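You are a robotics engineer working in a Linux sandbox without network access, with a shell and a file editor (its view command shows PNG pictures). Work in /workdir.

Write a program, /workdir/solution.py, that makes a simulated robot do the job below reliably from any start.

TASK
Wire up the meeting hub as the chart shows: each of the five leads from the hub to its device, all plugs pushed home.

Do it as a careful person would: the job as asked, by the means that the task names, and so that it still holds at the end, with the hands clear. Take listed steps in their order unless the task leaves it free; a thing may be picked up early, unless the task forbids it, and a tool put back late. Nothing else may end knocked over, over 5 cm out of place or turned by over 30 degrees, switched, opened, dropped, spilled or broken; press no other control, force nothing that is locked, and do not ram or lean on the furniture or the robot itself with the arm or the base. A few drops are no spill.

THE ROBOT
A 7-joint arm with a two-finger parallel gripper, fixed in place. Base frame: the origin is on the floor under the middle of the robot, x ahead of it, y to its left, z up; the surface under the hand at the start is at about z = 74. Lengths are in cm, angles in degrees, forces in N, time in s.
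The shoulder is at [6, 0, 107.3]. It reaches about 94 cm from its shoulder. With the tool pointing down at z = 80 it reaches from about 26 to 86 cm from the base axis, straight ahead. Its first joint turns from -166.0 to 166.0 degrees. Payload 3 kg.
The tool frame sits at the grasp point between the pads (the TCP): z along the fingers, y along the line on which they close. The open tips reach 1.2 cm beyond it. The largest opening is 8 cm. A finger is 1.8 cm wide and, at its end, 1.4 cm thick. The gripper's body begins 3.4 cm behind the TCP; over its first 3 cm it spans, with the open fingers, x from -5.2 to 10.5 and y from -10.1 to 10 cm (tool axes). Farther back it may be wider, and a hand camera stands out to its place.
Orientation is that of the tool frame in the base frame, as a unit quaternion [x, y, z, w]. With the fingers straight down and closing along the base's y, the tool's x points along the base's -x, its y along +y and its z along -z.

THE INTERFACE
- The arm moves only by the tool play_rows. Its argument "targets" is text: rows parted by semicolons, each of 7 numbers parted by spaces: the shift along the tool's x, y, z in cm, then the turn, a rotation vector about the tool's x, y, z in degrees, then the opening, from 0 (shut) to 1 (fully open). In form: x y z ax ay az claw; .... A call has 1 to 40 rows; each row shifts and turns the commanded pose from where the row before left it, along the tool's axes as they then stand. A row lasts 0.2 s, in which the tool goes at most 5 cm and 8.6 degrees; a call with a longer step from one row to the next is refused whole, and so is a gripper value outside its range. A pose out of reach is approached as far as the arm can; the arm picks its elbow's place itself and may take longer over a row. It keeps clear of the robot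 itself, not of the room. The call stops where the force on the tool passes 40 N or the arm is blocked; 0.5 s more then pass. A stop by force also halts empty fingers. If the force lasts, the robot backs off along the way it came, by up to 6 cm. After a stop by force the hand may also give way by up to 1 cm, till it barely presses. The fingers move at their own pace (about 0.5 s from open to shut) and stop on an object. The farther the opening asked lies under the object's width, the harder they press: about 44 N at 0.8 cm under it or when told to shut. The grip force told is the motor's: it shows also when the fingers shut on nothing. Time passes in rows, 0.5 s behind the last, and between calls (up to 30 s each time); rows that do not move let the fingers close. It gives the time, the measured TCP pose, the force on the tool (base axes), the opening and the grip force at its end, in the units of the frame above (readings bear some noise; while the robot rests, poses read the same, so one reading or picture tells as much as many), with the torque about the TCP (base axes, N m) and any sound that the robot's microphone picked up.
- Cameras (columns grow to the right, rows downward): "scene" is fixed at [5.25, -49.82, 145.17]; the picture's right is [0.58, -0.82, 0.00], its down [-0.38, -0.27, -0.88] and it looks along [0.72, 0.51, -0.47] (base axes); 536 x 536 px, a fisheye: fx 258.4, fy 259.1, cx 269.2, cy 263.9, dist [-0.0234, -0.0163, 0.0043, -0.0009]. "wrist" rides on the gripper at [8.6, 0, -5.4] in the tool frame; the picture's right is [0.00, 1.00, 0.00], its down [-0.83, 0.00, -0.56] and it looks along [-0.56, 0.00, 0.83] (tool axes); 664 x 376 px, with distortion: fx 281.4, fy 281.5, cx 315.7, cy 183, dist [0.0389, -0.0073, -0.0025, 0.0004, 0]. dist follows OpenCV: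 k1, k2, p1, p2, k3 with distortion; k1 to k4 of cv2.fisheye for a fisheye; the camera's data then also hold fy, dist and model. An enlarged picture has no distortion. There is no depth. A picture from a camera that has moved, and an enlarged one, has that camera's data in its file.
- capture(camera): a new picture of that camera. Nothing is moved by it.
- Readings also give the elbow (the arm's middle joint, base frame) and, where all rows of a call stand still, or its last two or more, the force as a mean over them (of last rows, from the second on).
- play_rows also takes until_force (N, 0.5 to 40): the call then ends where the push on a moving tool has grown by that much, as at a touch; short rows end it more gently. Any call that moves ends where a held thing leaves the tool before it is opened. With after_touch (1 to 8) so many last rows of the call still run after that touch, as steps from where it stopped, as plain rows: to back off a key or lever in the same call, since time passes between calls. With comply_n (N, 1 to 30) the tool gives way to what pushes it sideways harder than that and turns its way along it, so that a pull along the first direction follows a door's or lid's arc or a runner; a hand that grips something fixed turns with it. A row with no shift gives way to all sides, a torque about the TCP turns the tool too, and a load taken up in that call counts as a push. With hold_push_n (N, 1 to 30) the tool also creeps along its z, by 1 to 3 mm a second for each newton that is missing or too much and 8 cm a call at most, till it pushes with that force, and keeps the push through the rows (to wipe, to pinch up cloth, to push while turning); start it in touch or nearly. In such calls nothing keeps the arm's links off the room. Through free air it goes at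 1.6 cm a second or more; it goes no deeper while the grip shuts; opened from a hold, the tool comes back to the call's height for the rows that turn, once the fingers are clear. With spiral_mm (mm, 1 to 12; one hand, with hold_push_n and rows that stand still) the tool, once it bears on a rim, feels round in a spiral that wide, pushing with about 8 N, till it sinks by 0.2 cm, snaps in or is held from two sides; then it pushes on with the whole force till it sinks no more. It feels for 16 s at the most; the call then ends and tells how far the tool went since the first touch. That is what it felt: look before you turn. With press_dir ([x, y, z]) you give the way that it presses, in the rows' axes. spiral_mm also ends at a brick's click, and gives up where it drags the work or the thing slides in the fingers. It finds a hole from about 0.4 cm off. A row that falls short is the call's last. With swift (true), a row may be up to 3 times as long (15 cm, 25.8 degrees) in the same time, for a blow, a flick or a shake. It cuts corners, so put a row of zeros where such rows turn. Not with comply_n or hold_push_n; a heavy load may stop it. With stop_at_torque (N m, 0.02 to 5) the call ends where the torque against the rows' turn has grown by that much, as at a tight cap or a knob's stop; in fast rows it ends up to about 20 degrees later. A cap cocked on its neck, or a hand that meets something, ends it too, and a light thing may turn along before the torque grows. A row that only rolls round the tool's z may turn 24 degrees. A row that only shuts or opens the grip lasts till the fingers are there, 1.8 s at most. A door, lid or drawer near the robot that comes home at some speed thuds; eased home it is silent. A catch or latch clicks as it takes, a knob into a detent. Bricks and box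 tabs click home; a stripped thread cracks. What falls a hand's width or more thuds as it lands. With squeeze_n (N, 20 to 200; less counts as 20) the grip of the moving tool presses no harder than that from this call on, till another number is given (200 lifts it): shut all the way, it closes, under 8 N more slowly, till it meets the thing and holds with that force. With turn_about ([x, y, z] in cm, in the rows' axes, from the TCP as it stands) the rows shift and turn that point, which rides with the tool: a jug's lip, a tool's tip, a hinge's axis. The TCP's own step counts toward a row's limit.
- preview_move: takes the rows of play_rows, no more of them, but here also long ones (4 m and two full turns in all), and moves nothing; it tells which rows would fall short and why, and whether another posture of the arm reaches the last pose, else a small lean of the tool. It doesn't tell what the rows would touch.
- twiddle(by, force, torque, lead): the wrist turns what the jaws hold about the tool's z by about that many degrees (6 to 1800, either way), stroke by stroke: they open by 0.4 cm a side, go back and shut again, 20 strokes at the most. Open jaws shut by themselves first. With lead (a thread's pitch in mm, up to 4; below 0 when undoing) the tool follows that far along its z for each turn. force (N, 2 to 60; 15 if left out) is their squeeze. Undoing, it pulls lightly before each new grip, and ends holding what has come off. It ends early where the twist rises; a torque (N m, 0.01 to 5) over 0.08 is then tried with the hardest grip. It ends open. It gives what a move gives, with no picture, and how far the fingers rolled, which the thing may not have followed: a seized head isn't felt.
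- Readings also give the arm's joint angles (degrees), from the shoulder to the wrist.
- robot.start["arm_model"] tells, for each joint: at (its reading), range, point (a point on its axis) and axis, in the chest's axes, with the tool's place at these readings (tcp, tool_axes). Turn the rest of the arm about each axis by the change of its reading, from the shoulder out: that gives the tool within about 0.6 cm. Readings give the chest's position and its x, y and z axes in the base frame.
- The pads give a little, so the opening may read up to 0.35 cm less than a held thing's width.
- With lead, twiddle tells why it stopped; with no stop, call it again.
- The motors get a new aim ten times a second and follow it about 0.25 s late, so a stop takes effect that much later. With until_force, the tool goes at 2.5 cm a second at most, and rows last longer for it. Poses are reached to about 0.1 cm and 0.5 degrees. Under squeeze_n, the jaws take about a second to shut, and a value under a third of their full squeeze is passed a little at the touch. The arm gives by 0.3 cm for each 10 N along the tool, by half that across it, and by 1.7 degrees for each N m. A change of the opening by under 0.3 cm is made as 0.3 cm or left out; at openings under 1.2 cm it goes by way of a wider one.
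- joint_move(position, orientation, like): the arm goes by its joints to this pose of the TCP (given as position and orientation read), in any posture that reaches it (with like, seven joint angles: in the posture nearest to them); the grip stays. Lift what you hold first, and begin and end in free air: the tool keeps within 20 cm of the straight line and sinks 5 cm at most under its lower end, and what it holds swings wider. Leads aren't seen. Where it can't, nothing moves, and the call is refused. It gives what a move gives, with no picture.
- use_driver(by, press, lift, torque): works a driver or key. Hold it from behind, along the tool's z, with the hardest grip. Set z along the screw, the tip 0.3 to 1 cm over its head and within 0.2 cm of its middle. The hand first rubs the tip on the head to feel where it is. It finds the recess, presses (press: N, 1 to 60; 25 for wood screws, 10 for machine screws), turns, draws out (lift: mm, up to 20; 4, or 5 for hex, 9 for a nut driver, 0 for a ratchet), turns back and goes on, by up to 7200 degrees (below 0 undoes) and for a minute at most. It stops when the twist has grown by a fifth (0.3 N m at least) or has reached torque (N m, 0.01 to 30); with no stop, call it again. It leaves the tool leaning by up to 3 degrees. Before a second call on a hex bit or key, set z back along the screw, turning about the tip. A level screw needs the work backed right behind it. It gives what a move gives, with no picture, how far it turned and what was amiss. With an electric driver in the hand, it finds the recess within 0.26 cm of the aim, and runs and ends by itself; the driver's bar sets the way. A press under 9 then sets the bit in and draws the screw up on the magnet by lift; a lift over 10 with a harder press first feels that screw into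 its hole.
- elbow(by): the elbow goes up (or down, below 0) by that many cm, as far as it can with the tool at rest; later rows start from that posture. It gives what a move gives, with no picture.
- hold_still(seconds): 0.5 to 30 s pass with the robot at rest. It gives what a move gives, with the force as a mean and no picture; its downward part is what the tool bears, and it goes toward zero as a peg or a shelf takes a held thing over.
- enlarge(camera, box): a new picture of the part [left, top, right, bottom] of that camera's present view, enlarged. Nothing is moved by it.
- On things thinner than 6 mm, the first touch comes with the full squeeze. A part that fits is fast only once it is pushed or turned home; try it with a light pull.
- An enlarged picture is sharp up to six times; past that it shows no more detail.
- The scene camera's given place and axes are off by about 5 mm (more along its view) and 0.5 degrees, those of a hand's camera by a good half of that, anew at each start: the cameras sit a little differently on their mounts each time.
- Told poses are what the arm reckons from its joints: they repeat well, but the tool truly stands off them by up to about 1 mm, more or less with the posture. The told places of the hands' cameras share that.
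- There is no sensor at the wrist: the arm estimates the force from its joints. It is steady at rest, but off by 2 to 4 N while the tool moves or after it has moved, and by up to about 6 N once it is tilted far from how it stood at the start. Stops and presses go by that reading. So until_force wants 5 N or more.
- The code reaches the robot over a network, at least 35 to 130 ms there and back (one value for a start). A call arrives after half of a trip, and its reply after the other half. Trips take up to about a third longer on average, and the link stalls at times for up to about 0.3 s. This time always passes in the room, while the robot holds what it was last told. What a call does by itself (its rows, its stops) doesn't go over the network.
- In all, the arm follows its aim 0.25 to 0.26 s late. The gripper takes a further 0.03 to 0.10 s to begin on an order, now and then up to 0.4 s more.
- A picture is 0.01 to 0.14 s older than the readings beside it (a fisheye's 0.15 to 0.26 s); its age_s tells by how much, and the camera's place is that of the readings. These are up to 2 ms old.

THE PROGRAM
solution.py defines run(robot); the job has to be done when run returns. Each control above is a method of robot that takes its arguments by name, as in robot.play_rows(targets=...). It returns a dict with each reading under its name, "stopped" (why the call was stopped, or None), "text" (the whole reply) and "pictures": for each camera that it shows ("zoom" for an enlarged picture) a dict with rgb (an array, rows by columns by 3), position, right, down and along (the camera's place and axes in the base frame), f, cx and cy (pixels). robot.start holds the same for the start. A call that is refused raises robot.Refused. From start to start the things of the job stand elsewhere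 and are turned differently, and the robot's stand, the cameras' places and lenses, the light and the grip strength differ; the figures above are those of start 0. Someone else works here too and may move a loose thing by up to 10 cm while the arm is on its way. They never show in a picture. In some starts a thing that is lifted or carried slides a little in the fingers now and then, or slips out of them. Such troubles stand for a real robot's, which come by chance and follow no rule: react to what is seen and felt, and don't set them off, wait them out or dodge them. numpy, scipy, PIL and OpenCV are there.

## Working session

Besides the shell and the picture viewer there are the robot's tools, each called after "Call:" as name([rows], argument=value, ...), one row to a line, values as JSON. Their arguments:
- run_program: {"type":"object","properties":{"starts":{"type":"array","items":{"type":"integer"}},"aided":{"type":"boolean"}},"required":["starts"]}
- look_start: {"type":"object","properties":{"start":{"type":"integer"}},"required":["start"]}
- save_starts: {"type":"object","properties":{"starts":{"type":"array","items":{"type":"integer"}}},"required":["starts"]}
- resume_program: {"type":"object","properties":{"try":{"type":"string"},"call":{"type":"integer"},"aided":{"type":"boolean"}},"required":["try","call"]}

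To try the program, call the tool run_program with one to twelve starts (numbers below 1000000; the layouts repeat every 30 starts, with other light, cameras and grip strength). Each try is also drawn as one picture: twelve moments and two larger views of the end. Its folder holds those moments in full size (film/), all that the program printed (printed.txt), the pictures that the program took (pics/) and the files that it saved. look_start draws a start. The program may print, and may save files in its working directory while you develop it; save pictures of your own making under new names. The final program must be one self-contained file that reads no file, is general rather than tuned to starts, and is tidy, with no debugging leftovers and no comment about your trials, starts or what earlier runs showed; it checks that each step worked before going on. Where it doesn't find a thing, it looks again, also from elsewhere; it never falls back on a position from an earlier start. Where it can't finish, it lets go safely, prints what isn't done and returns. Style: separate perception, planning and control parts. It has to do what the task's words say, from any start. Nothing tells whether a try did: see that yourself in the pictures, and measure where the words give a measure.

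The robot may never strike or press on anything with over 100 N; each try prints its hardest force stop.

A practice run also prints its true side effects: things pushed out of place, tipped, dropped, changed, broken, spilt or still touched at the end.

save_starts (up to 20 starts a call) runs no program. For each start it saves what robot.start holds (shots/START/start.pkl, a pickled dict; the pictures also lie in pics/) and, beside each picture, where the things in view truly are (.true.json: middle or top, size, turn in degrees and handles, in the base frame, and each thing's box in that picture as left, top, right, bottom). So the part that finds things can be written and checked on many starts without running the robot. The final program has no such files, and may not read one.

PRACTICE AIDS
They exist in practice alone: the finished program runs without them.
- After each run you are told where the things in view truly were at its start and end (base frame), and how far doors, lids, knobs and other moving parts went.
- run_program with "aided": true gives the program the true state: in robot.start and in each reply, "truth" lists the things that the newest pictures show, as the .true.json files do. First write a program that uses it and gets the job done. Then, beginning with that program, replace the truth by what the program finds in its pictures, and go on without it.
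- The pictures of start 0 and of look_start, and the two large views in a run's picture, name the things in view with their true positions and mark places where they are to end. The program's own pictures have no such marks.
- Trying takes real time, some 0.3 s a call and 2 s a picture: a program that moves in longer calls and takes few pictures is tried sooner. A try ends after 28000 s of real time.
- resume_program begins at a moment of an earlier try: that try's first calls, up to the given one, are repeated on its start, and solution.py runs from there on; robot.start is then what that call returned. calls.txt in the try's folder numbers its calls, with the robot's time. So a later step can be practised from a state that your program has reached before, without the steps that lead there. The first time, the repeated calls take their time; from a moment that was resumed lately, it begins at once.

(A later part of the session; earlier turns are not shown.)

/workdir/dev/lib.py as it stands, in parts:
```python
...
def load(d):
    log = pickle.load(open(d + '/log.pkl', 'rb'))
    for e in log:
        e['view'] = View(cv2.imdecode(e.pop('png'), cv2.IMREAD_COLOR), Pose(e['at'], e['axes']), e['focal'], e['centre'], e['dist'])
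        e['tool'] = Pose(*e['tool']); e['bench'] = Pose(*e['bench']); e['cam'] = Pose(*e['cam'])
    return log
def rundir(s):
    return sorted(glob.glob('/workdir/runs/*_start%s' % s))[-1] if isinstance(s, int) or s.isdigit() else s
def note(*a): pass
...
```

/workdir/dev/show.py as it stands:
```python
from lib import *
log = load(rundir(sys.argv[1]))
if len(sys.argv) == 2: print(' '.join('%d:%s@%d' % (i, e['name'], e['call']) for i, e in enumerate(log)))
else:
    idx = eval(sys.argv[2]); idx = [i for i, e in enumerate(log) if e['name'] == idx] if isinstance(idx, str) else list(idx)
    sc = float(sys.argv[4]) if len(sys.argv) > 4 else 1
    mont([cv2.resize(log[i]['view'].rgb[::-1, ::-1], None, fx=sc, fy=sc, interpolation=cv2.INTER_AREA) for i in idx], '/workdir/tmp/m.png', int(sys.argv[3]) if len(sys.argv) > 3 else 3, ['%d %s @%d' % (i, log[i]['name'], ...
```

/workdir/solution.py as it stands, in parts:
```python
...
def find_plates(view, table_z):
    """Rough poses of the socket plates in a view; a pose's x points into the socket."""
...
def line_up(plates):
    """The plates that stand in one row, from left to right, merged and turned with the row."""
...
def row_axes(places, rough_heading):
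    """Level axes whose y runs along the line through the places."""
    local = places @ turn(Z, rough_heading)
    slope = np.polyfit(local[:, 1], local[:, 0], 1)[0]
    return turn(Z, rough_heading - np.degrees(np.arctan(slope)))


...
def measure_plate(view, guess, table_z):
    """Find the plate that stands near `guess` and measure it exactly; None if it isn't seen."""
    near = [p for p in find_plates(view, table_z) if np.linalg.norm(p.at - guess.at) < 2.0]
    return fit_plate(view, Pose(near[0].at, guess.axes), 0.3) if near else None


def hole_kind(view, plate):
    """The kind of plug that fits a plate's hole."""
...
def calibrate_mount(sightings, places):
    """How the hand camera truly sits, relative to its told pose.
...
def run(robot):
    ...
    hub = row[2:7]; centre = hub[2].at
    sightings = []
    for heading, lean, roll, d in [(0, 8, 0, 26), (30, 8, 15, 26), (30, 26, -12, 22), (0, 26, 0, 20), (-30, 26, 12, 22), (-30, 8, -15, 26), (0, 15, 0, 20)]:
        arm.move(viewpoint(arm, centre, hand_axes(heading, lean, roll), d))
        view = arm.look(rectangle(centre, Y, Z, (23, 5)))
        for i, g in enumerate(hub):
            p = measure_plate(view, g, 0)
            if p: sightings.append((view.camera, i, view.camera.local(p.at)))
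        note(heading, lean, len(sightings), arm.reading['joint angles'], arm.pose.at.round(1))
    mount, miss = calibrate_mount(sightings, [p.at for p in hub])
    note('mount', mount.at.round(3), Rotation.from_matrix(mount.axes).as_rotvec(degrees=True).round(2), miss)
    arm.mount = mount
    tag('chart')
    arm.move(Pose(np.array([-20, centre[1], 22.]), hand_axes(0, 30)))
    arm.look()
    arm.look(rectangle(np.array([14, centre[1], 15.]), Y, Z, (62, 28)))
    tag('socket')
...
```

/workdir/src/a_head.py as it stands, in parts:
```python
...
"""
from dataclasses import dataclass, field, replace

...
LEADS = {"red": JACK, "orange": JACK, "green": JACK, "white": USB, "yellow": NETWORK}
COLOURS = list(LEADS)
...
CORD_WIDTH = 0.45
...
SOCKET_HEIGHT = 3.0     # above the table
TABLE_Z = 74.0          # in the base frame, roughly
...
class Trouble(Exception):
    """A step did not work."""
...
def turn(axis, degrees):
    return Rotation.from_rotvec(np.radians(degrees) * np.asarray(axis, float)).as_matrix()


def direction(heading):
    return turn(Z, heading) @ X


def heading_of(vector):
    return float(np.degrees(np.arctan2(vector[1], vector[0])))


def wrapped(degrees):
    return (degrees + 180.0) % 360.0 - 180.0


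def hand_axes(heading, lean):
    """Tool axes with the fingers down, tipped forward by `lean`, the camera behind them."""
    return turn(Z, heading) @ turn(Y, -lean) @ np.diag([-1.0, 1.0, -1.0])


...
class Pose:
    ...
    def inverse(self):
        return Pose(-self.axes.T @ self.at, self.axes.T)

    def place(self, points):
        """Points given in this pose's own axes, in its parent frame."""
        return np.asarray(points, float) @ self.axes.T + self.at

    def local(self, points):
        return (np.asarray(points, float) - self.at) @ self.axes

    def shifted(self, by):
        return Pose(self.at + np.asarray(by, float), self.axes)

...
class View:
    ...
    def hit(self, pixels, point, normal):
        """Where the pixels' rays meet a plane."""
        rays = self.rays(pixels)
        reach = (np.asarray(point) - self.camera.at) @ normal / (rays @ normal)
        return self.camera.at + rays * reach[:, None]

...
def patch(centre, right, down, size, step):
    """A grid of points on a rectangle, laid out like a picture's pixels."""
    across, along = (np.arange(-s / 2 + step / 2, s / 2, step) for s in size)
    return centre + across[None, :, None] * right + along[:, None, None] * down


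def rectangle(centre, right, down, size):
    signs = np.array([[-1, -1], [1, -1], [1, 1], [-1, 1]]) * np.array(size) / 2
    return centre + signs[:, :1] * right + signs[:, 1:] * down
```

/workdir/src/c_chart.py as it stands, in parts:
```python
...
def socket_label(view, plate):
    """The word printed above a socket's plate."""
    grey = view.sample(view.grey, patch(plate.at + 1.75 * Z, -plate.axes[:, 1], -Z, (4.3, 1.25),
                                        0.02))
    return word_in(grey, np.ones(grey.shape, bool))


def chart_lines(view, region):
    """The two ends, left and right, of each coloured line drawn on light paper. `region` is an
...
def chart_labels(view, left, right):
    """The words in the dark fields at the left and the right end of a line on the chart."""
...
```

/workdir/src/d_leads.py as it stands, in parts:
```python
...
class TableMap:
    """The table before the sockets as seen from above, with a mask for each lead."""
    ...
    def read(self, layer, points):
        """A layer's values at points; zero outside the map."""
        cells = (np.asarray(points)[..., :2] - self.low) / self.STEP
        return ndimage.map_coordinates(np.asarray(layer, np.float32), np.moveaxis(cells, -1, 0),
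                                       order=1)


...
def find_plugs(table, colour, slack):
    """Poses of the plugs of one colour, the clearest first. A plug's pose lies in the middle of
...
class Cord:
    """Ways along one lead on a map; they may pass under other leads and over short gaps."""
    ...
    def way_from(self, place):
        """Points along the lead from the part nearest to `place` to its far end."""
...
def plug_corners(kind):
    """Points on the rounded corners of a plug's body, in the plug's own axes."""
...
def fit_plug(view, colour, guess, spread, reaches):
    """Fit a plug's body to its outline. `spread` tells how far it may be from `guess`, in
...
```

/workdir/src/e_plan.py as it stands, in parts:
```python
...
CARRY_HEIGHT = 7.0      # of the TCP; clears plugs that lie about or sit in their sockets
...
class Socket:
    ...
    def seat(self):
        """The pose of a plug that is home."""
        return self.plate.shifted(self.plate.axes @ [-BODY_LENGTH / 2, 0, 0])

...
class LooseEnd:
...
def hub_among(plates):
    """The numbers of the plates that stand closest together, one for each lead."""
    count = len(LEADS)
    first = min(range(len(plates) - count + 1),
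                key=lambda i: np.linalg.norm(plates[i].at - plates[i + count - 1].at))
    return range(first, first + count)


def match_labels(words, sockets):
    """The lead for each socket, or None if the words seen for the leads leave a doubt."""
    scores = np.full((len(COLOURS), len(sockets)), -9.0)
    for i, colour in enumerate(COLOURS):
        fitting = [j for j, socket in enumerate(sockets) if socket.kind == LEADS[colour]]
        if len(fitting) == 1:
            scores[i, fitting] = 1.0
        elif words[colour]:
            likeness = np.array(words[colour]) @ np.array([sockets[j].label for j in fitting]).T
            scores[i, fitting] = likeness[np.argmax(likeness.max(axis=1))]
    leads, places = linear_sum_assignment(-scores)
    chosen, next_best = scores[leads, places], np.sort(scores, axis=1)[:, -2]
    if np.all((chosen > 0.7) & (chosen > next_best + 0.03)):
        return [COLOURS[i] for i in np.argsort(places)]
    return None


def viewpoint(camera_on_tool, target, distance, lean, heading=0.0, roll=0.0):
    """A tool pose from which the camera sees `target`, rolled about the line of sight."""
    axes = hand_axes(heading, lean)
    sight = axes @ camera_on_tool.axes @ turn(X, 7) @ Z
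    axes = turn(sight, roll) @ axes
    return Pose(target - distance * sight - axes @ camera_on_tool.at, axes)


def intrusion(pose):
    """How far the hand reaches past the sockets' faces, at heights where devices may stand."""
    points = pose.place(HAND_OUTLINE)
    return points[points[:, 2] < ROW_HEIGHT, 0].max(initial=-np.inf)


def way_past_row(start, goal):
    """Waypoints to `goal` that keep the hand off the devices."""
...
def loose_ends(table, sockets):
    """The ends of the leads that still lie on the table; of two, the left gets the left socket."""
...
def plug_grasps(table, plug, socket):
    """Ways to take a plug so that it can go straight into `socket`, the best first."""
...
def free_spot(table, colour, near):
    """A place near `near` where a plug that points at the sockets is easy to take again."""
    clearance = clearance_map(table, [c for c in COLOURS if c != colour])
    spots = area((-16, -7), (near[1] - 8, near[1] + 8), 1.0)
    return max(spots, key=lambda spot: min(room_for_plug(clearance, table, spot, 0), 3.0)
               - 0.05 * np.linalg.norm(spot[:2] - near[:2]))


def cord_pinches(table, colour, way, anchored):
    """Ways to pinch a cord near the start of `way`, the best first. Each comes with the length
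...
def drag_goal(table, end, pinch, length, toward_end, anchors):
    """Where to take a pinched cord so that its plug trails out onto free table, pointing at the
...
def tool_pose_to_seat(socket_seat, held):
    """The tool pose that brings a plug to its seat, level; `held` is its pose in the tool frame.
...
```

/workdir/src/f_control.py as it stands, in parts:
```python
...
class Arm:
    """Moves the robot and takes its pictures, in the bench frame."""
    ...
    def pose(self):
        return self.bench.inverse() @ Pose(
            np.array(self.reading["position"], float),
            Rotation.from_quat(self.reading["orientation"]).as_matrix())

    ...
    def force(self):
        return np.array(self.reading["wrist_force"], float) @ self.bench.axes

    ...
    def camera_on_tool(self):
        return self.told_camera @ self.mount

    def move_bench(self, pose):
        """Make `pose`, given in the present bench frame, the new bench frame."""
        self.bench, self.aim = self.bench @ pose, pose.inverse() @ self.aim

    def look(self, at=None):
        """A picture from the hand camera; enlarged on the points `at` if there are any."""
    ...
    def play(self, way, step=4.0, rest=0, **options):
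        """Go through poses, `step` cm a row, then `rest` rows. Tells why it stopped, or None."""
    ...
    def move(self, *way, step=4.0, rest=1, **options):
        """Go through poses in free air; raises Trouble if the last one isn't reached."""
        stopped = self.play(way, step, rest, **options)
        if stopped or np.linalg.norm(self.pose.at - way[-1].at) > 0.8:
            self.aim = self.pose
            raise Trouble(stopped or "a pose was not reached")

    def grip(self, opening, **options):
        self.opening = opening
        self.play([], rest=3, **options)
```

```bash
cd /workdir && sed -i 's/camera_on_tool.axes @ turn(X, 7) @ Z/camera_on_tool.axes @ turn(X, -6) @ Z/' src/e_plan.py && python - <<'E'
p='src/f_control.py'; s=open(p).read()
s=s.replace('''    def grip(self, opening, **options):
        self.opening = opening
        self.play([], rest=3, **options)
''','''    def travel(self, goal):
        """Go to a pose from carrying height or above, round the devices."""
        self.move(*way_past_row(self.aim, goal))

    def settle(self, goal):
        """Go to a pose nearby and take out what the servos leave."""
        self.move(goal, step=1.5)
        for _ in range(2):
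            miss = goal.at - self.pose.at
            if np.linalg.norm(miss) < 0.07:
                break
            self.move(self.aim.shifted(0.8 * miss))

    def grip(self, opening, **options):
        self.opening = opening
        self.play([], rest=3, **options)
''')
open(p,'w').write(s)
E
cat > src/g_job.py <<'E'


# ======================================================================================
# The job
# ======================================================================================

class Job:
    MOST_ROUNDS = 40

    def __init__(self, robot):
        self.arm = Arm(robot)
        self.sockets = []
        self.setbacks = Counter()       # failed attempts for each socket
        self.holding = None             # the grasp by which something is in the fingers

    # ---- getting to know the bench

    def find_row(self):
        """Look round from above till all sockets are seen; sets the bench frame."""
        arm, plates = self.arm, []
        first = np.clip(heading_of(arm.pose.at), 0, 50)
        for radius, height, lean in ((44, 28, 12), (36, 30, 18), (50, 30, 5)):
            for heading in first + np.array([0, -35, 35, -70, 70]):
                ahead, left = direction(heading), direction(heading + 90)
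                arm.move(Pose(radius * ahead + (TABLE_Z + height) * Z, hand_axes(heading, lean)))
                for side in (-35, 0, 35):
                    middle = (radius + 22) * ahead + side * left + (TABLE_Z + SOCKET_HEIGHT) * Z
                    plates += find_plates(arm.look(rectangle(middle, ahead, left, (32, 44))),
                                          TABLE_Z)
                row = line_up(plates)
                if len(row) == 2 * len(LEADS):
                    return self.set_bench(row, TABLE_Z)
        raise Trouble("the ten sockets were not found")

    def set_bench(self, plates, table_z):
        places = np.array([p.at for p in plates])
        bench = Pose(np.r_[places.mean(axis=0)[:2], table_z], row_axes(places, plates[0].heading))
        self.arm.move_bench(bench)
        return [Pose(bench.local(place)) for place in places]

    def calibrate(self, hub):
        """Learn how the camera sits on the hand by seeing the hub's plates from many sides."""
        arm, sightings, middle = self.arm, [], np.mean([p.at for p in hub], axis=0)
        for aside, *stance in ((0, 40, 10, 0, 0), (0, 32, 10, 0, 55), (14, 30, 5, 0, 0),
                               (0, 23, 20, -33, 0), (0, 20, 25, 0, 0), (0, 23, 20, 33, 0),
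                               (-14, 30, 5, 0, 0), (0, 32, 10, 0, -55)):
            try:
                arm.travel(viewpoint(arm.camera_on_tool, middle + aside * Y, *stance))
            except Trouble:
                continue
            view = arm.look(rectangle(middle, Y, Z, (24, 5)))
            plates = [measure_plate(view, guess, 1.3) for guess in hub]
            sightings += [(view.camera, i, view.camera.local(plate.at))
                          for i, plate in enumerate(plates) if plate]
        if len(sightings) < 3 * len(hub):
            raise Trouble("the hub's sockets could not be measured")
        arm.mount, miss = calibrate_mount(sightings, [p.at for p in hub])
        note('mount', len(sightings), arm.mount.at.round(2), Rotation.from_matrix(arm.mount.axes).as_rotvec(degrees=True).round(2), round(miss, 3))

    def study_socket(self, guess, on_hub):
        arm = self.arm
        for lean, heading in ((18, 0), (8, 15), (8, -15)):
            arm.travel(viewpoint(arm.camera_on_tool, guess.at, 21, lean, heading))
            view = arm.look(rectangle(guess.at + 0.6 * Z, Y, Z, (7.5, 5.5)))
            plate = measure_plate(view, guess, 1.3)
            label = socket_label(view, plate) if plate else None
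            if label is not None:
                return Socket(plate, hole_kind(view, plate), label, on_hub)
        raise Trouble("a socket could not be made out")

    def study_sockets(self):
        row = self.find_row()
        hub = hub_among(row)
        self.calibrate([row[i] for i in hub])
        self.sockets = [self.study_socket(plate, i in hub) for i, plate in enumerate(row)]
        for socket, plate in zip(self.sockets,
                                 self.set_bench([s.plate for s in self.sockets], 0.0)):
            socket.plate = plate
        note('plates', [s.plate.at.round(2).tolist() for s in self.sockets])

    def read_chart(self):
        """Give each socket its lead, by the words at the two ends of the chart's lines."""
        arm = self.arm
        groups = [[s for s in self.sockets if s.on_hub == on_hub] for on_hub in (True, False)]
        words = [{colour: [] for colour in COLOURS} for _ in groups]
        middle = np.mean([s.plate.at[1] for s in groups[0]])
        for aside, height in ((0, 33), (14, 33), (-14, 33), (7, 27), (-7, 27), (28, 33), (-28, 33)):
            arm.travel(Pose(np.array([-12, middle + aside, height]), hand_axes(0, 28)))
            region = patch(np.array([14, middle + aside, 13]), -Y, -Z, (90, 32), 0.1)
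            lines = chart_lines(arm.look(), region)
            if not lines:
                continue
            ends = np.concatenate(list(lines.values()))
            view = arm.look(np.vstack([ends + 14 * Y + 3 * Z, ends - 14 * Y - 3 * Z]))
            for colour, line in chart_lines(view, region).items():
                for seen, word in zip(words, chart_labels(view, *line)):
                    seen[colour] += [] if word is None else [word]
            leads = [match_labels(seen, group) for seen, group in zip(words, groups)]
            note('chart', list(lines), leads)
            if all(leads):
                for socket, colour in zip(sum(groups, []), sum(leads, [])):
                    socket.colour = colour
                return
        raise Trouble("the chart could not be read")

    # ---- looking at the leads

    def survey(self, shift=0.0):
        """Map the table from a line of stations along the row."""
        arm = self.arm
        left, right = self.sockets[0].plate.at[1], self.sockets[-1].plate.at[1]
        table = TableMap(right - 22, left + 22)
        stations = np.linspace(right + 3, left + 1, 5) + shift
        for y in stations if arm.pose.at[1] < 0 else stations[::-1]:
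            arm.opening = Arm.FULL_OPENING
            arm.travel(Pose(np.array([-18, y, 22]), hand_axes(0, -12)))
            table.add(arm.look())
        return table

    def look_closely(self, table, end):
        """Look straight down on an end, and bring the map and the end up to date."""
        arm, axes = self.arm, hand_axes(0, -16)
        middle = np.array([min(end.place[0] - 1, -6), end.place[1], 0])
        arm.travel(Pose(middle + [-3, 0, 34] - axes @ arm.camera_on_tool.at, axes))
        table.add(arm.look(rectangle(middle, X, Y, (15, 26))), overrule=True)
        near = [p for p in find_plugs(table, end.socket.colour, slack=0.25)
                if np.linalg.norm(p.at - end.place) < 3 and p.at[0] < -1.9]
        if near:
            plug = min(near, key=lambda p: np.linalg.norm(p.at - end.place))
            return LooseEnd(end.socket, plug.at, plug)
        return LooseEnd(end.socket, end.place)

    # ---- handling

    def take(self, grasp, width, squeeze):
        """Lower the fingers round something and close them on it."""
        arm = self.arm
        arm.opening = grasp.opening
        arm.travel(Pose(np.r_[grasp.pose.at[:2], CARRY_HEIGHT], grasp.pose.axes))
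        arm.look()
        arm.move(grasp.pose.shifted(2.0 * Z))
        stopped = arm.play([grasp.pose], step=0.5, rest=1, until_force=7)
        if stopped and arm.pose.at[2] > grasp.pose.at[2] + 0.25:
            raise Trouble("the fingers came down on something")
        self.holding = grasp
        arm.grip(0, squeeze_n=squeeze)
        note('grip', arm.width, (arm.pose.at - grasp.pose.at).round(2), arm.force.round(1), arm.reading['joint angles'])
        if not width - 0.33 < arm.width < width + 0.1:
            raise Trouble(f"the fingers closed to {arm.width} cm, not on what was meant")

    def let_go(self):
        """Open the fingers a little and rise to carrying height."""
        arm = self.arm
        arm.aim = arm.pose
        arm.grip(max(arm.width + 0.9, 1.5))
        self.holding = None
        self.rise()

    def rise(self):
        arm = self.arm
        if arm.pose.at[2] < CARRY_HEIGHT - 0.5:
            clear = arm.aim.shifted(1.8 * Z)
            back = max(intrusion(clear) + 1.0, 0)
            arm.move(clear, Pose(np.r_[clear.at[:2] - (back, 0), CARRY_HEIGHT + 1], clear.axes),
                     step=1.5)

    def pick_plug(self, end, grasp):
        """Take a plug, draw it out from whatever lies near its tip, and lift it.
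        Gives its expected pose in the tool frame."""
        arm = self.arm
        self.take(grasp, end.socket.kind.width, squeeze=200)
        heading = wrapped(grasp.pose.heading + 180)
        held = grasp.pose.inverse() @ Pose(
            grasp.pose.at * [1, 1, 0] + end.plug.at[2] * Z
            + np.linalg.norm((end.plug.at - grasp.pose.at)[:2]) * direction(heading),
            turn(Z, heading))
        drawn = grasp.pose.shifted(0.15 * Z - grasp.slide_back * direction(heading))
        drawn = drawn.shifted(-max(intrusion(drawn) + 0.5, 0) * X)
        arm.move(drawn, Pose(np.r_[drawn.at[:2], CARRY_HEIGHT], drawn.axes), step=1.0)
        return held

    def measure_held(self, socket, held):
        """Where the plug now sits in the fingers."""
        arm = self.arm
        if arm.width < socket.kind.width - 0.4:
            raise Trouble("the plug slipped out of the fingers")
        guess = arm.pose @ held
        view = arm.look(guess.place(2.0 * plug_corners(socket.kind)))
        plug, share = fit_plug(view, socket.colour, guess, [0.3, 0.2, 0.3, 1, 6, 1],
                               (40, 20, 8, 4))
        note('held', round(share, 2), guess.local(plug.at).round(2), Rotation.from_matrix(guess.axes.T @ plug.axes).as_rotvec(degrees=True).round(1), arm.width)
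        if share < 0.4:
            raise Trouble("the plug is not seen as it should sit in the fingers")
        return arm.camera_on_tool @ view.camera.inverse() @ plug

    def aim_at(self, socket, held):
        """Measure socket and plug from close by. Gives the plug in the tool frame and the tool
        pose at which it is home."""
        arm = self.arm
        taken = [s.plate.at[1] - socket.plate.at[1] for s in self.sockets if s.filled]
        side = -np.sign(min(taken, key=abs, default=1.0))
        plate = None
        for aside in (3.5 * side, -3.5 * side):
            home = tool_pose_to_seat(socket.seat, held)
            arm.travel(home.shifted([-4.5, aside, 3.2]))
            plate = measure_plate(arm.look(rectangle(socket.plate.at, Y, Z, (5, 4))),
                                  socket.plate, 0.6, depth_doubt=0.01)
            if plate:
                break
        note('plate', plate and (plate.at - socket.plate.at).round(2))
        held = self.measure_held(socket, held)
        return held, tool_pose_to_seat(replace(socket, plate=plate or socket.plate).seat, held)

    def push_home(self, socket, home):
        """Bring the tip into the hole and push till it snaps. Tells whether it did."""
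        arm, tip = self.arm, socket.kind.tip

        def gap():
            return home.at[0] - arm.pose.at[0]

        before = home.shifted(-(tip + 0.6) * X)
        arm.move(before.shifted([-1, 0, 3]), before.shifted(-0.5 * X), step=2.0, rest=0)
        arm.settle(before)
        arm.look(arm.pose.place(rectangle(Z, X, Y, (4, 5))))
        arm.sounds.clear()
        way_in = arm.aim.shifted((tip + 0.6) * X)
        stopped = arm.play([way_in], step=0.3, until_force=8)
        note('in', round(gap(), 2), (arm.pose.at - home.at).round(2), arm.force.round(1), arm.sounds)
        if stopped and gap() > tip - 0.3:
            arm.play([], rest=2, hold_push_n=12, spiral_mm=4,
                     press_dir=list(map(float, X @ arm.aim.axes)))
            arm.aim = arm.pose
            note('spiral', round(gap(), 2), (arm.pose.at - home.at).round(2), arm.force.round(1), arm.reading['text'][:200])
            if gap() > tip - 0.3:
                return False
        for _ in range(6):
            push = -arm.force[0]
            if push > 31 or (arm.sounds and push > 10):
                break
            arm.play([arm.aim.shifted((max(gap(), 0) + 0.25) * X)], step=0.2, rest=1,
                     until_force=float(np.clip(34 - push, 5, 15)))
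            note('push', round(gap(), 2), arm.force.round(1), arm.sounds)
        return any("snap" in sound for sound in arm.sounds)

    def plug_in(self, end, grasp):
        arm, socket = self.arm, end.socket
        held = self.pick_plug(end, grasp)
        for _ in range(3):
            held, home = self.aim_at(socket, held)
            if not socket.on_hub and intrusion(home) > 0.1:
                raise Trouble("the plug is held too short for this socket")
            if self.push_home(socket, home):
                socket.filled = True
                self.relax()
                self.let_go()
                arm.look(rectangle(socket.plate.at - 2 * X, X, Y, (6, 6)))
                return
            arm.move(arm.pose.shifted(-3.5 * X), step=0.5)
            self.rise()
        raise Trouble("the plug did not go home")

    def relax(self):
        """Take the push off before the fingers open."""
        arm = self.arm
        arm.play([arm.aim.shifted(-0.8 * (arm.aim.at[0] - arm.pose.at[0]) * X)], rest=1)

    def drag_clear(self, table, end):
        """Pinch the cord behind a plug that can't be taken, and draw the plug onto free table."""
        arm, colour = self.arm, end.socket.colour
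        anchors = [s.seat.at for s in self.sockets if s.colour == colour and s.filled]
        way = Cord(table, colour).way_from(end.place)
        for pinch, length, toward_end in cord_pinches(table, colour, way, bool(anchors))[:8]:
            goal = drag_goal(table, end, pinch, length, toward_end, anchors)
            if goal:
                break
        else:
            raise Trouble("the cord can't be pinched anywhere")
        note('drag', length, pinch.pose.at.round(1), round(toward_end), goal.at.round(1), round(wrapped(goal.heading + 180)))
        self.take(pinch, CORD_WIDTH, squeeze=20)
        arm.move(pinch.pose.shifted(1.3 * Z), goal.shifted(1.3 * Z), step=0.5, until_force=12)
        arm.play([goal.shifted(0.3 * Z)], step=0.5, until_force=7)
        self.let_go()

    def put_down(self, table, colour):
        """Lay what is in the fingers on the table, or just let go where it already lies there."""
        arm = self.arm
        if self.holding and arm.width > 0.7 and arm.pose.at[2] > self.holding.pose.at[2] + 0.8:
            if arm.pose.at[2] < CARRY_HEIGHT - 0.5:
                arm.move(arm.pose.shifted(-3 * X), step=0.5)
                self.rise()
            spot = free_spot(table, colour, arm.pose.at)
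            above = Pose(spot + CARRY_HEIGHT * Z, arm.aim.axes)
            arm.travel(above)
            arm.play([Pose(spot + self.holding.pose.at[2] * Z, above.axes)], step=0.5,
                     until_force=7)
        self.let_go()

    # ---- the order of things

    def next_end(self, table):
        """The loose end that is easiest to deal with now."""
        def effort(end):
            grasps = plug_grasps(table, end.plug, end.socket) if end.plug else []
            return ((grasps[0].cost if grasps else 6.0) + 2.5 * self.setbacks[end.socket]
                    + abs(end.place[1] - end.socket.plate.at[1]) / 50)

        return min(loose_ends(table, self.sockets), key=effort, default=None)

    def work_on(self, table, end):
        end = self.look_closely(table, end)
        grasps = plug_grasps(table, end.plug, end.socket) if end.plug else []
        note('end', end.socket, end.place.round(1), end.plug and round(end.plug.heading), grasps and (round(grasps[0].cost, 1), round(grasps[0].opening, 1), grasps[0].pose.at.round(1)))
        try:
            if grasps:
                self.plug_in(end, grasps[0])
            else:
                self.drag_clear(table, end)
        except Trouble as trouble:
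            print(f"Trouble with {end.socket}: {trouble}")
            note('TROUBLE', trouble)
            self.setbacks[end.socket] += 1
            self.put_down(table, end.socket.colour)

    def wire_up(self):
        shift = 0.0
        for _ in range(self.MOST_ROUNDS):
            if all(s.filled for s in self.sockets):
                return
            table = self.survey(shift)
            end = self.next_end(table)
            if end:
                self.work_on(table, end)
            else:
                shift = -8.0 if shift > 0 else 8.0


def run(robot):
    job = Job(robot)
    try:
        job.study_sockets()
        job.read_chart()
        job.wire_up()
        job.survey()
    except Trouble as trouble:
        print(f"Stopped: {trouble}")
    for socket in job.sockets:
        if not socket.filled:
            print(f"Not done: {socket}")
E
sed -i 's/^from dataclasses import dataclass, field, replace/from collections import Counter\nfrom dataclasses import dataclass, field, replace/' src/a_head.py
cat > build.sh <<'E'
#!/bin/sh
cd /workdir && cat src/*.py dev/tail.py > solution.py && python -m py_compile solution.py && rm -rf __pycache__
E
chmod +x build.sh && ./build.sh
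cat > dev/t5.py <<'E'
from lib import *
np.set_printoptions(precision=2,suppress=True,linewidth=150)
for s in sys.argv[1:]:
    log=load(rundir(s)); socks=[]
    for e in log:
        if e['name']=='socket' and e['view'].focal[0]>1000:
            v=e['view']; c=v.hit([[332,230]],np.zeros(3),X)[0]
            p=measure_plate(v,Pose(c),1.3); socks.append(Socket(p,hole_kind(v,p),socket_label(v,p),2<=len(socks)<7))
    L=np.array([x.label for x in socks]); print((L[2:7]@L[[0,1,7,8,9]].T))
    region=patch(np.array([14,3,13]),-Y,-Z,(90,32),0.1)
    for i in (10,11):
        v=log[i]['view']; lines=chart_lines(v,region); print({c:np.round(l,1).tolist() for c,l in lines.items()})
        for c,l in lines.items():
            w=chart_labels(v,*l); print(c,[None if x is None else (L[2:7]@x).round(2) for x in w])
    t=TableMap(-60,62)
    for e in log[25:30]: t.add(e['view'])
    for x,c in zip(socks,'green red green red orange white yellow orange white yellow'.split()): x.colour=c
    import time; t0=time.time()
    for end in loose_ends(t,socks):
        g=plug_grasps(t,end.plug,end.socket) if end.plug else []
        print(end.socket,end.place,g and (g[0].cost,g[0].pose.at),end=' ')
        if not g:
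            way=Cord(t,end.socket.colour).way_from(end.place); ps=cord_pinches(t,end.socket.colour,way,False)
            if ps: gl=drag_goal(t,end,*ps[0],[]); print('pinch',ps[0][0].pose.at,ps[0][1:],gl and gl.at,end='')
        print()
    print(time.time()-t0)
E
cd dev && python t5.py 143 132
```

```text
Traceback (most recent call last):
  File "/workdir/dev/t5.py", line 8, in <module>
    p=measure_plate(v,Pose(c),1.3); socks.append(Socket(p,hole_kind(v,p),socket_label(v,p),2<=len(socks)<7))
                                                          ~~~~~~~~~^^^^^
  File "/workdir/src/b_sockets.py", line 146, in hole_kind
    grey = view.sample(view.grey, patch(plate.at, -plate.axes[:, 1], -Z, (2.2, 1.5), step))
                                        ^^^^^^^^
AttributeError: 'NoneType' object has no attribute 'at'
```

```bash
cd /workdir/dev && sed -i 's/\[\[332,230\]\]/[[332,115]]/' t5.py && python t5.py 143 132
```

```text
[[ 1.    0.03  0.06  0.03 -0.05]
 [ 0.03  1.    0.89  0.09 -0.01]
 [ 0.05  0.88  0.99  0.08  0.05]
 [ 0.02  0.1   0.08  1.    0.05]
 [-0.06  0.01  0.07  0.07  0.99]]
{'red': [[14.0, 16.7, 15.6], [14.0, 1.3, 15.6]], 'orange': [[14.0, 17.4, 12.0], [14.0, 1.1, 12.0]], 'green': [[14.0, 16.0, 18.8], [14.0, 1.5, 18.8]]}
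red [array([ 0.06,  0.25,  0.26, -0.16,  0.15], dtype=float32), array([ 0.  ,  0.91,  0.79,  0.03, -0.08], dtype=float32)]
orange [array([-0.06,  0.55,  0.68, -0.04, -0.1 ], dtype=float32), array([ 0.02,  0.82,  0.91,  0.05, -0.03], dtype=float32)]
green [array([-0.02,  0.12,  0.1 , -0.1 , -0.03], dtype=float32), array([ 0.11, -0.11, -0.11, -0.09, -0.03], dtype=float32)]
{'red': [[14.0, 16.7, 15.6], [14.0, 1.3, 15.6]], 'orange': [[14.0, 17.4, 12.1], [14.0, 1.2, 12.1]], 'green': [[14.0, 16.0, 18.9], [14.0, 1.5, 18.9]]}
red [array([ 0.05,  0.28,  0.28, -0.15,  0.19], dtype=float32), array([ 0.01,  0.97,  0.84,  0.06, -0.02], dtype=float32)]
orange [array([-0.04,  0.59,  0.74, -0.01, -0.04], dtype=float32), array([0.04, 0.88, 0.96, 0.07, 0.01], dtype=float32)]
green [array([ 0.04,  0.15,  0.16, -0.17,  0.01], dtype=float32), array([ 0.91,  0.04,  0.06,  0.01, -0.13], dtype=float32)]
the red lead at its device [-7.4 33.   0.6] (np.float64(0.0), array([-8.65, 33.  ,  1.63])) 
the red lead at the hub [-7.1 21.9  0.6] (np.float64(0.0), array([-7.7 , 21.9 ,  1.54])) 
the orange lead at the hub [-13.76  -0.71   0.6 ] (np.float64(2.0), array([-14.35,  -0.83,   1.94])) 
the orange lead at its device [-10.05 -11.29   0.6 ] (np.float64(2.0), array([-11.25, -11.65,   2.03])) 
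the green lead at its device [-0.52 30.07  0.5 ] [] pinch [-6.35 29.74  1.28] (np.float64(5.7), 12.696776973163573) [-15.98  27.35   1.28]
the green lead at the hub [-0.32 19.13  0.5 ] [] pinch [-6.15 18.54  1.28] (np.float64(5.7), 13.876331821234173) [-15.78  16.4    1.28]
the white lead at the hub [-6.02 -1.27  0.5 ] (np.float64(0.0), array([-6.61, -1.38,  1.54])) 
the white lead at its device [ -4.74 -12.1    0.5 ] (np.float64(0.0), array([ -5.96, -12.33,   1.63])) 
the yellow lead at the hub [ -1.49 -21.28   0.65] [] pinch [ -7.4  -19.27   1.28] (np.float64(6.2), -20.37423744890459) [-17.69 -21.28   1.28]
the yellow lead at its device [ -4.17 -31.97   0.65] (np.float64(1.0), array([ -5.33, -31.5 ,   1.63])) 
0.9607954025268555
[[ 0.99  0.    0.04  0.   -0.1 ]
 [-0.02  1.    0.89  0.15 -0.  ]
 [ 0.04  0.88  0.99  0.1   0.07]
 [ 0.    0.04 -0.01  0.95  0.06]
 [-0.06  0.04  0.1   0.07  0.97]]
{'red': [[14.0, 4.8, 15.9], [14.0, -11.0, 16.1]], 'orange': [[14.0, 4.9, 12.3], [14.0, -11.8, 12.5]]}
red [array([-0.05,  0.88,  0.76, -0.02, -0.04], dtype=float32), array([-0.  , -0.06, -0.13, -0.09, -0.06], dtype=float32)]
orange [array([-0.01,  0.77,  0.82, -0.07, -0.01], dtype=float32), array([-0.01,  0.7 ,  0.59, -0.08, -0.13], dtype=float32)]
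{'red': [[14.0, 4.8, 15.9], [14.0, -11.0, 16.1]], 'orange': [[14.0, 4.8, 12.3], [14.0, -11.8, 12.5]], 'green': [[14.0, 4.5, 19.3], [14.0, -10.1, 19.4]]}
red [array([-0.02,  0.95,  0.82,  0.04, -0.01], dtype=float32), array([-0.  , -0.08, -0.16, -0.06, -0.04], dtype=float32)]
orange [array([ 0.02,  0.84,  0.94, -0.01,  0.06], dtype=float32), array([-0.03,  0.42,  0.36,  0.04, -0.11], dtype=float32)]
green [array([ 0.9 ,  0.02,  0.05, -0.01, -0.12], dtype=float32), array([-0.11, -0.24, -0.16,  0.28, -0.07], dtype=float32)]
the red lead at its device [-5.72 43.72  0.5 ] [] pinch [-9.06 45.75  1.28] (np.float64(3.7), -20.562044434630025) [-14.42  43.72   1.28]
the red lead at the hub [-8.69 33.72  0.6 ] (np.float64(0.0), array([-9.24, 33.95,  1.54])) 
the orange lead at the hub [-8.    1.63  0.6 ] (np.float64(0.0), array([-8.6 ,  1.62,  1.54])) 
the orange lead at its device [-6.99 -9.35  0.6 ] (np.float64(0.0), array([-8.24, -9.45,  1.63])) 
the green lead at its device [-7.58 22.55  0.6 ] (np.float64(0.0), array([-8.62, 23.24,  1.63])) 
the green lead at the hub [-14.02  13.59   0.6 ] (np.float64(0.0), array([-14.52,  13.94,   1.54])) 
the white lead at the hub [-6.02  7.77  0.5 ] (np.float64(0.0), array([-6.62,  7.85,  1.54])) 
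the white lead at its device [-9.34 -3.27  0.5 ] (np.float64(0.0), array([-10.58,  -3.09,   1.63])) 
the yellow lead at the hub [ -6.43 -27.79   0.65] (np.float64(0.5), array([ -6.92, -27.44,   1.54])) 
the yellow lead at its device [-12.97 -36.7    0.65] (np.float64(0.0), array([-13.98, -35.96,   1.63])) 
0.6552777290344238
```

```bash
cd /workdir && sed -i 's/(chosen > 0.7) &/(chosen > 0.8) \&/' src/e_plan.py && ./build.sh
```

```text
(no output)
```

Call:
run_program(starts=[132], aided=true)

```text
start 132: the program ran to its end; ended at 391 s after 323 calls; force stops 0; side effects: none; picture: runs/009_start132/film.png
truly, at the start (base frame, cm): green lead middle [16.0, 56.6, 74.3]; green plug middle [29.2, 64.2, 74.6], turned -81.0 degrees; green plug middle [30.8, 53.3, 74.6], turned -81.0 degrees; red lead middle [5.4, 71.6, 74.3]; red plug middle [16.6, 81.8, 74.6], turned -69.0 degrees; red plug middle [20.6, 71.5, 74.6], turned -69.0 degrees; orange lead middle [38.4, 34.8, 74.3]; orange plug middle [43.4, 49.0, 74.6], turned -44.0 degrees; orange plug middle [51.8, 41.9, 74.6], turned -41.0 degrees; white lead middle [31.3, 42.1, 74.3]; white plug middle [40.3, 54.6, 74.5], turned -55.0 degrees; white plug middle [45.6, 44.4, 74.5], turned -54.0 degrees; yellow lead middle [51.9, 21.6, 74.3]; yellow plug middle [65.1, 28.9, 74.6], turned -82.0 degrees; yellow plug middle [66.6, 18.0, 74.6], turned -82.0 degrees
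truly, at the end (base frame, cm): green lead middle [22.1, 61.9, 75.4]; green plug middle [20.7, 80.9, 77.2], turned -46.0 degrees; green plug middle [41.0, 60.5, 77.2], turned -45.0 degrees; red lead middle [5.4, 71.6, 74.3]; red plug middle [16.6, 81.8, 74.6], turned -69.0 degrees; red plug middle [20.6, 71.5, 74.6], turned -69.0 degrees; orange lead middle [44.3, 38.2, 75.2]; orange plug middle [47.3, 54.4, 77.2], turned -45.0 degrees; orange plug middle [61.0, 40.5, 77.2], turned -45.0 degrees; white lead middle [36.1, 37.4, 74.5]; white plug middle [46.3, 47.1, 74.7], turned -60.0 degrees; white plug middle [47.1, 44.4, 74.5], turned -31.0 degrees; yellow lead middle [61.3, 17.3, 74.9]; yellow plug middle [65.3, 29.0, 74.6], turned -59.0 degrees; yellow plug middle [76.4, 25.2, 77.3], turned -44.0 degrees; drinking glass middle [38.7, 96.7, 78.4], turned -45.0 degrees
Trouble with the white lead at the hub: the plug did not go home
Stopped: a pose was not reached
Not done: the red lead at its device
Not done: the red lead at the hub
Not done: the white lead at the hub
Not done: the yellow lead at the hub
Not done: the white lead at its device
```

```bash
cd /workdir && cat runs/009_start132/notes.txt | cut -c1-330; tail -2 runs/009_start132/replies.txt | cut -c1-600
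```

```text
[20 19s] mount 40 [-0.16 -0.    0.1 ] [ 0.22 -0.05 -0.48] 0.01
[40 36s] plates [[0.05, 40.5, 2.89], [-0.01, 25.54, 2.91], [-0.04, 11.87, 2.97], [-0.05, 7.47, 2.98], [0.0, 3.09, 2.94], [0.04, -1.31, 2.95], [-0.01, -5.71, 2.97], [-0.0, -16.41, 2.99], [0.01, -26.92, 3.0], [0.01, -38.13, 2.96]]
[43 39s] chart ['red', 'orange', 'yellow', 'green'] [['green', 'red', 'orange', 'white', 'yellow'], None]
[46 41s] chart ['red', 'orange', 'yellow', 'green'] [None, None]
[49 43s] chart ['red', 'orange', 'yellow', 'green'] [None, None]
[52 46s] chart ['red', 'orange', 'green'] [['green', 'red', 'orange', 'white', 'yellow'], None]
[55 48s] chart ['red', 'orange', 'green'] [['green', 'red', 'orange', 'white', 'yellow'], None]
[58 51s] chart ['red', 'orange', 'green'] [['green', 'red', 'orange', 'white', 'yellow'], None]
[61 55s] chart ['red', 'orange', 'yellow', 'green'] [['green', 'red', 'orange', 'white', 'yellow'], ['green', 'red', 'orange', 'white', 'yellow']]
[73 70s] end the orange lead at the hub [-8.   2.1  0.6] 0 (np.float64(0.0), np.float64(2.3), array([-8.6,  2.1,  1.5]))
[78 76s] grip 1.1 [ 0.03 -0.01  0.06] [-1.7  0.  -0.7] [10.9, 49.9, 38.3, 114.0, -76.1, 26.0, 59.7]
[83 81s] plate [0.   0.   0.01]
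[84 81s] held 0.59 [ 0.41 -0.03 -0.4 ] [-0.1  0.7  0. ] 1.1
[88 86s] in 0.13 [-0.13 -0.07 -0.13] [-3.1 -0.8 -2.4] []
[89 87s] push 0.06 [-12.2  -3.1  -0.8] []
[90 88s] push -0.2 [-15.7  -2.9  -0.8] []
[91 90s] push -0.42 [-15.3  -2.1  -1.2] ['heard: snap']
[107 110s] end the yellow lead at its device [-13.5 -36.1   0.6] -37 (np.float64(1.0), np.float64(2.6), array([-14.5, -35.3,   1.6]))
[112 117s] grip 1.42 [0.2  0.05 0.13] [-1.2 -0.4 -0.3] [-21.7, 49.2, 33.9, 112.2, -106.5, 19.9, 90.2]
[115 123s] plate [ 0.03 -0.08  0.08]
[116 123s] held 0.57 [ 0.78 -0.03 -0.49] [-0.2 -1.6 -1.3] 1.42
[122 129s] in 0.16 [-0.16  0.01 -0.04] [-4.6 -0.2 -0.4] []
[123 130s] push -0.21 [-8.1  0.2  1.1] []
[124 132s] push -0.25 [-14.    0.6   2.3] []
[125 133s] push -0.37 [-16.1   0.5   1. ] []
[126 134s] push -0.43 [-20.9   2.    1.8] []
[127 135s] push -0.87 [-15.5   0.9   0.4] ['heard: snap']
[143 154s] end the green lead at the hub [-13.8  14.1   0.6] -36 (np.float64(0.0), np.float64(2.3), array([-14.3,  14.5,   1.5]))
[148 161s] grip 1.1 [ 0.23 -0.07 -0.03] [-1.1  0.   0.8] [33.5, 43.6, 32.1, 116.0, -70.8, 34.5, 110.4]
[151 166s] plate [0.   0.04 0.02]
[152 166s] held 0.59 [ 0.15  0.01 -0.32] [-0.4  1.8  0.7] 1.1
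[157 172s] in 0.83 [-0.83  0.03 -0.06] [-1.4 -0.4 -0.5] []
[158 173s] push 0.04 [-8.6 -0.3 -1.4] []
[159 175s] push -0.18 [-11.2  -1.3  -1.4] []
[160 176s] push -0.37 [-11.1  -1.5  -1.3] ['heard: snap']
[176 196s] end the orange lead at its device [-7.  -8.9  0.6] 4 (np.float64(0.0), np.float64(2.3), array([-8.3, -9. ,  1.6]))
[181 203s] grip 1.1 [0.05 0.07 0.17] [-0.3  0.   0.3] [-1.2, 51.1, 35.5, 113.0, -107.7, 12.7, 73.1]
[184 207s] plate [ 0.03 -0.05  0.01]
[185 207s] held 0.42 [ 0.2  -0.06 -0.4 ] [ 1.7 -0.1 -1.3] 1.1
[191 214s] in 0.32 [-0.32 -0.05 -0.02] [-1.1  0.  -0.3] []
[192 215s] push 0.24 [-1.9  0.6  0.3] []
[193 217s] push 0.2 [-0.5  0.8 -0.1] []
[194 218s] push 0.19 [-12.7   1.6   2.6] []
[195 220s] push -0.16 [-18.2   0.6   4.2] ['heard: snap']
[211 238s] end the white lead at the hub [-6.   8.2  0.5] -9 (np.float64(0.0), np.float64(2.8), array([-6.6,  8.3,  1.5]))
[216 245s] grip 1.61 [ 0.08 -0.13  0.01] [-1.3  0.8  0.6] [24.4, 49.9, 33.0, 107.6, -69.0, 28.8, 70.8]
[221 251s] plate None
[222 251s] held 0.45 [-0.02 -0.05  0.02] [ -0.1 -18.8  -0.7] 1.61
[228 257s] in 0.64 [-0.64 -0.04  0.03] [-3.6  0.4 -0.2] []
[229 275s] spiral 0.55 [-0.55 -0.12 -0.  ] [-11.8   0.9   2. ] t: 274.7
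position: [49.65, 50.56, 78.08]
orientation: [-0.385, 0.922, -0.017, -0.031]
wrist_force: [-9.0, -7.7, 2.0]
mean force: [-6.45, -6.42, 0.24]
ft_torque: [0.16, 0.09, -0.09]
gripper_width: 1.61
[230 276s] push -0.31 [-7.6  0.   1.8] []
[231 278s] push -0.61 [-6.7 -0.5  0.8] []
[232 279s] push -0.63 [-13.9   0.2   1.9] []
[233 280s] push -0.64 [-23.2  -1.    4.5] []
[234 281s] push -0.62 [-5.2  1.6  2.4] []
[235 282s] push -0.63 [-13.6  -0.5   3.8] []
[241 290s] plate None
[242 290s] held 0.43 [-0.31 -0.    0.35] [ 0.8 -7.4  0.8] 1.61
[246 294s] in 0.13 [-0.13 -0.13  0.07] [-2.4  0.4  1. ] []
[247 296s] push 0.13 [-4.5  0.   2.4] []
[248 297s] push 0.12 [-5.2 -0.1  1.9] []
[249 298s] push 0.1 [-2.5 -0.3  0.3] []
[250 299s] push 0.1 [-3.4 -0.6  1.1] []
[251 301s] push 0.11 [-4.3 -1.2  1.1] []
[252 302s] push 0.12 [-3.2 -0.6  1.8] []
[258 310s] plate None
[259 310s] held 0.42 [-0.17 -0.01 -0.52] [ 0.1 30.6 -0.1] 1.61
[264 316s] in 0.36 [-0.36 -0.03  0.05] [-0.8  0.9 -0.2] []
[265 317s] push -0.01 [-6.7 -0.2 -0.2] []
[266 319s] push -0.25 [-8.2 -1.   0. ] []
[267 320s] push -0.5 [-7.2 -0.3  0.6] []
[268 321s] push -0.63 [-11.3  -0.3  -0.3] []
[269 322s] push -0.63 [-18.7  -1.2   1.4] []
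[270 323s] push -0.63 [-25.7  -2.2   3.1] []
[272 327s] TROUBLE the plug did not go home
[288 348s] end the green lead at its device [-7.3 22.9  0.6] -34 (np.float64(0.0), np.float64(2.3), array([-8.3, 23.6,  1.6]))
[293 355s] grip 1.1 [-0.09  0.08  0.07] [-1.3 -0.3  0.2] [56.1, 49.4, 20.4, 98.5, -71.6, 40.5, 115.5]
[296 360s] plate [-0.   -0.02 -0.01]
[297 360s] held 0.55 [ 0.85 -0.06 -0.45] [-1.  -1.1 -1.5] 1.1
[303 366s] in 0.2 [-0.2  -0.04 -0.05] [-7.5 -1.3 -0.8] []
[304 368s] push -0.13 [-9.3 -3.5 -1.1] []
[305 369s] push -0.22 [-14.5  -7.1   1.6] []
[306 370s] push -0.3 [-20.4  -8.3   2.9] []
[307 371s] push -0.54 [-19.9  -6.4   1.9] []
[308 372s] push -0.73 [-21.2  -7.    1.6] ['heard: snap']
[323 391s] wall 456 cpu 21
321 play_rows {} 6 | t: 386.0 | position: [62.39, 15.65, 96.11] | wrist_force: [0.4, -1.2, -0.6] | gripper_width: 8.0 | grip_force: 0.1 | joint angles: [-34.1, 32.2, 58.5, 106.8, -33.5, 70.8, -6.9] | joints allow a turn about the tool's z of: [130.0, -220.0]
323 play_rows {} 22 | t: 391.2 | position: [24.27, 72.04, 99.76] | wrist_force: [-0.6, -0.7, 0.4] | gripper_width: 8.0 | grip_force: 0.0 | joint angles: [63.1, 68.7, 44.7, 24.5, -32.2, 105.4, 36.2] | out of reach, approached as far as the arm can: row 18 (row 18: the arm is stretched; short by 1.5 cm and 0.0 degrees) | joints allow a turn about the tool's z of: [80.0, -240.0]
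```

```bash
cd /workdir/dev && python show.py 132 "'measure_held'" 3 0.66
```

```text
(no output)
```

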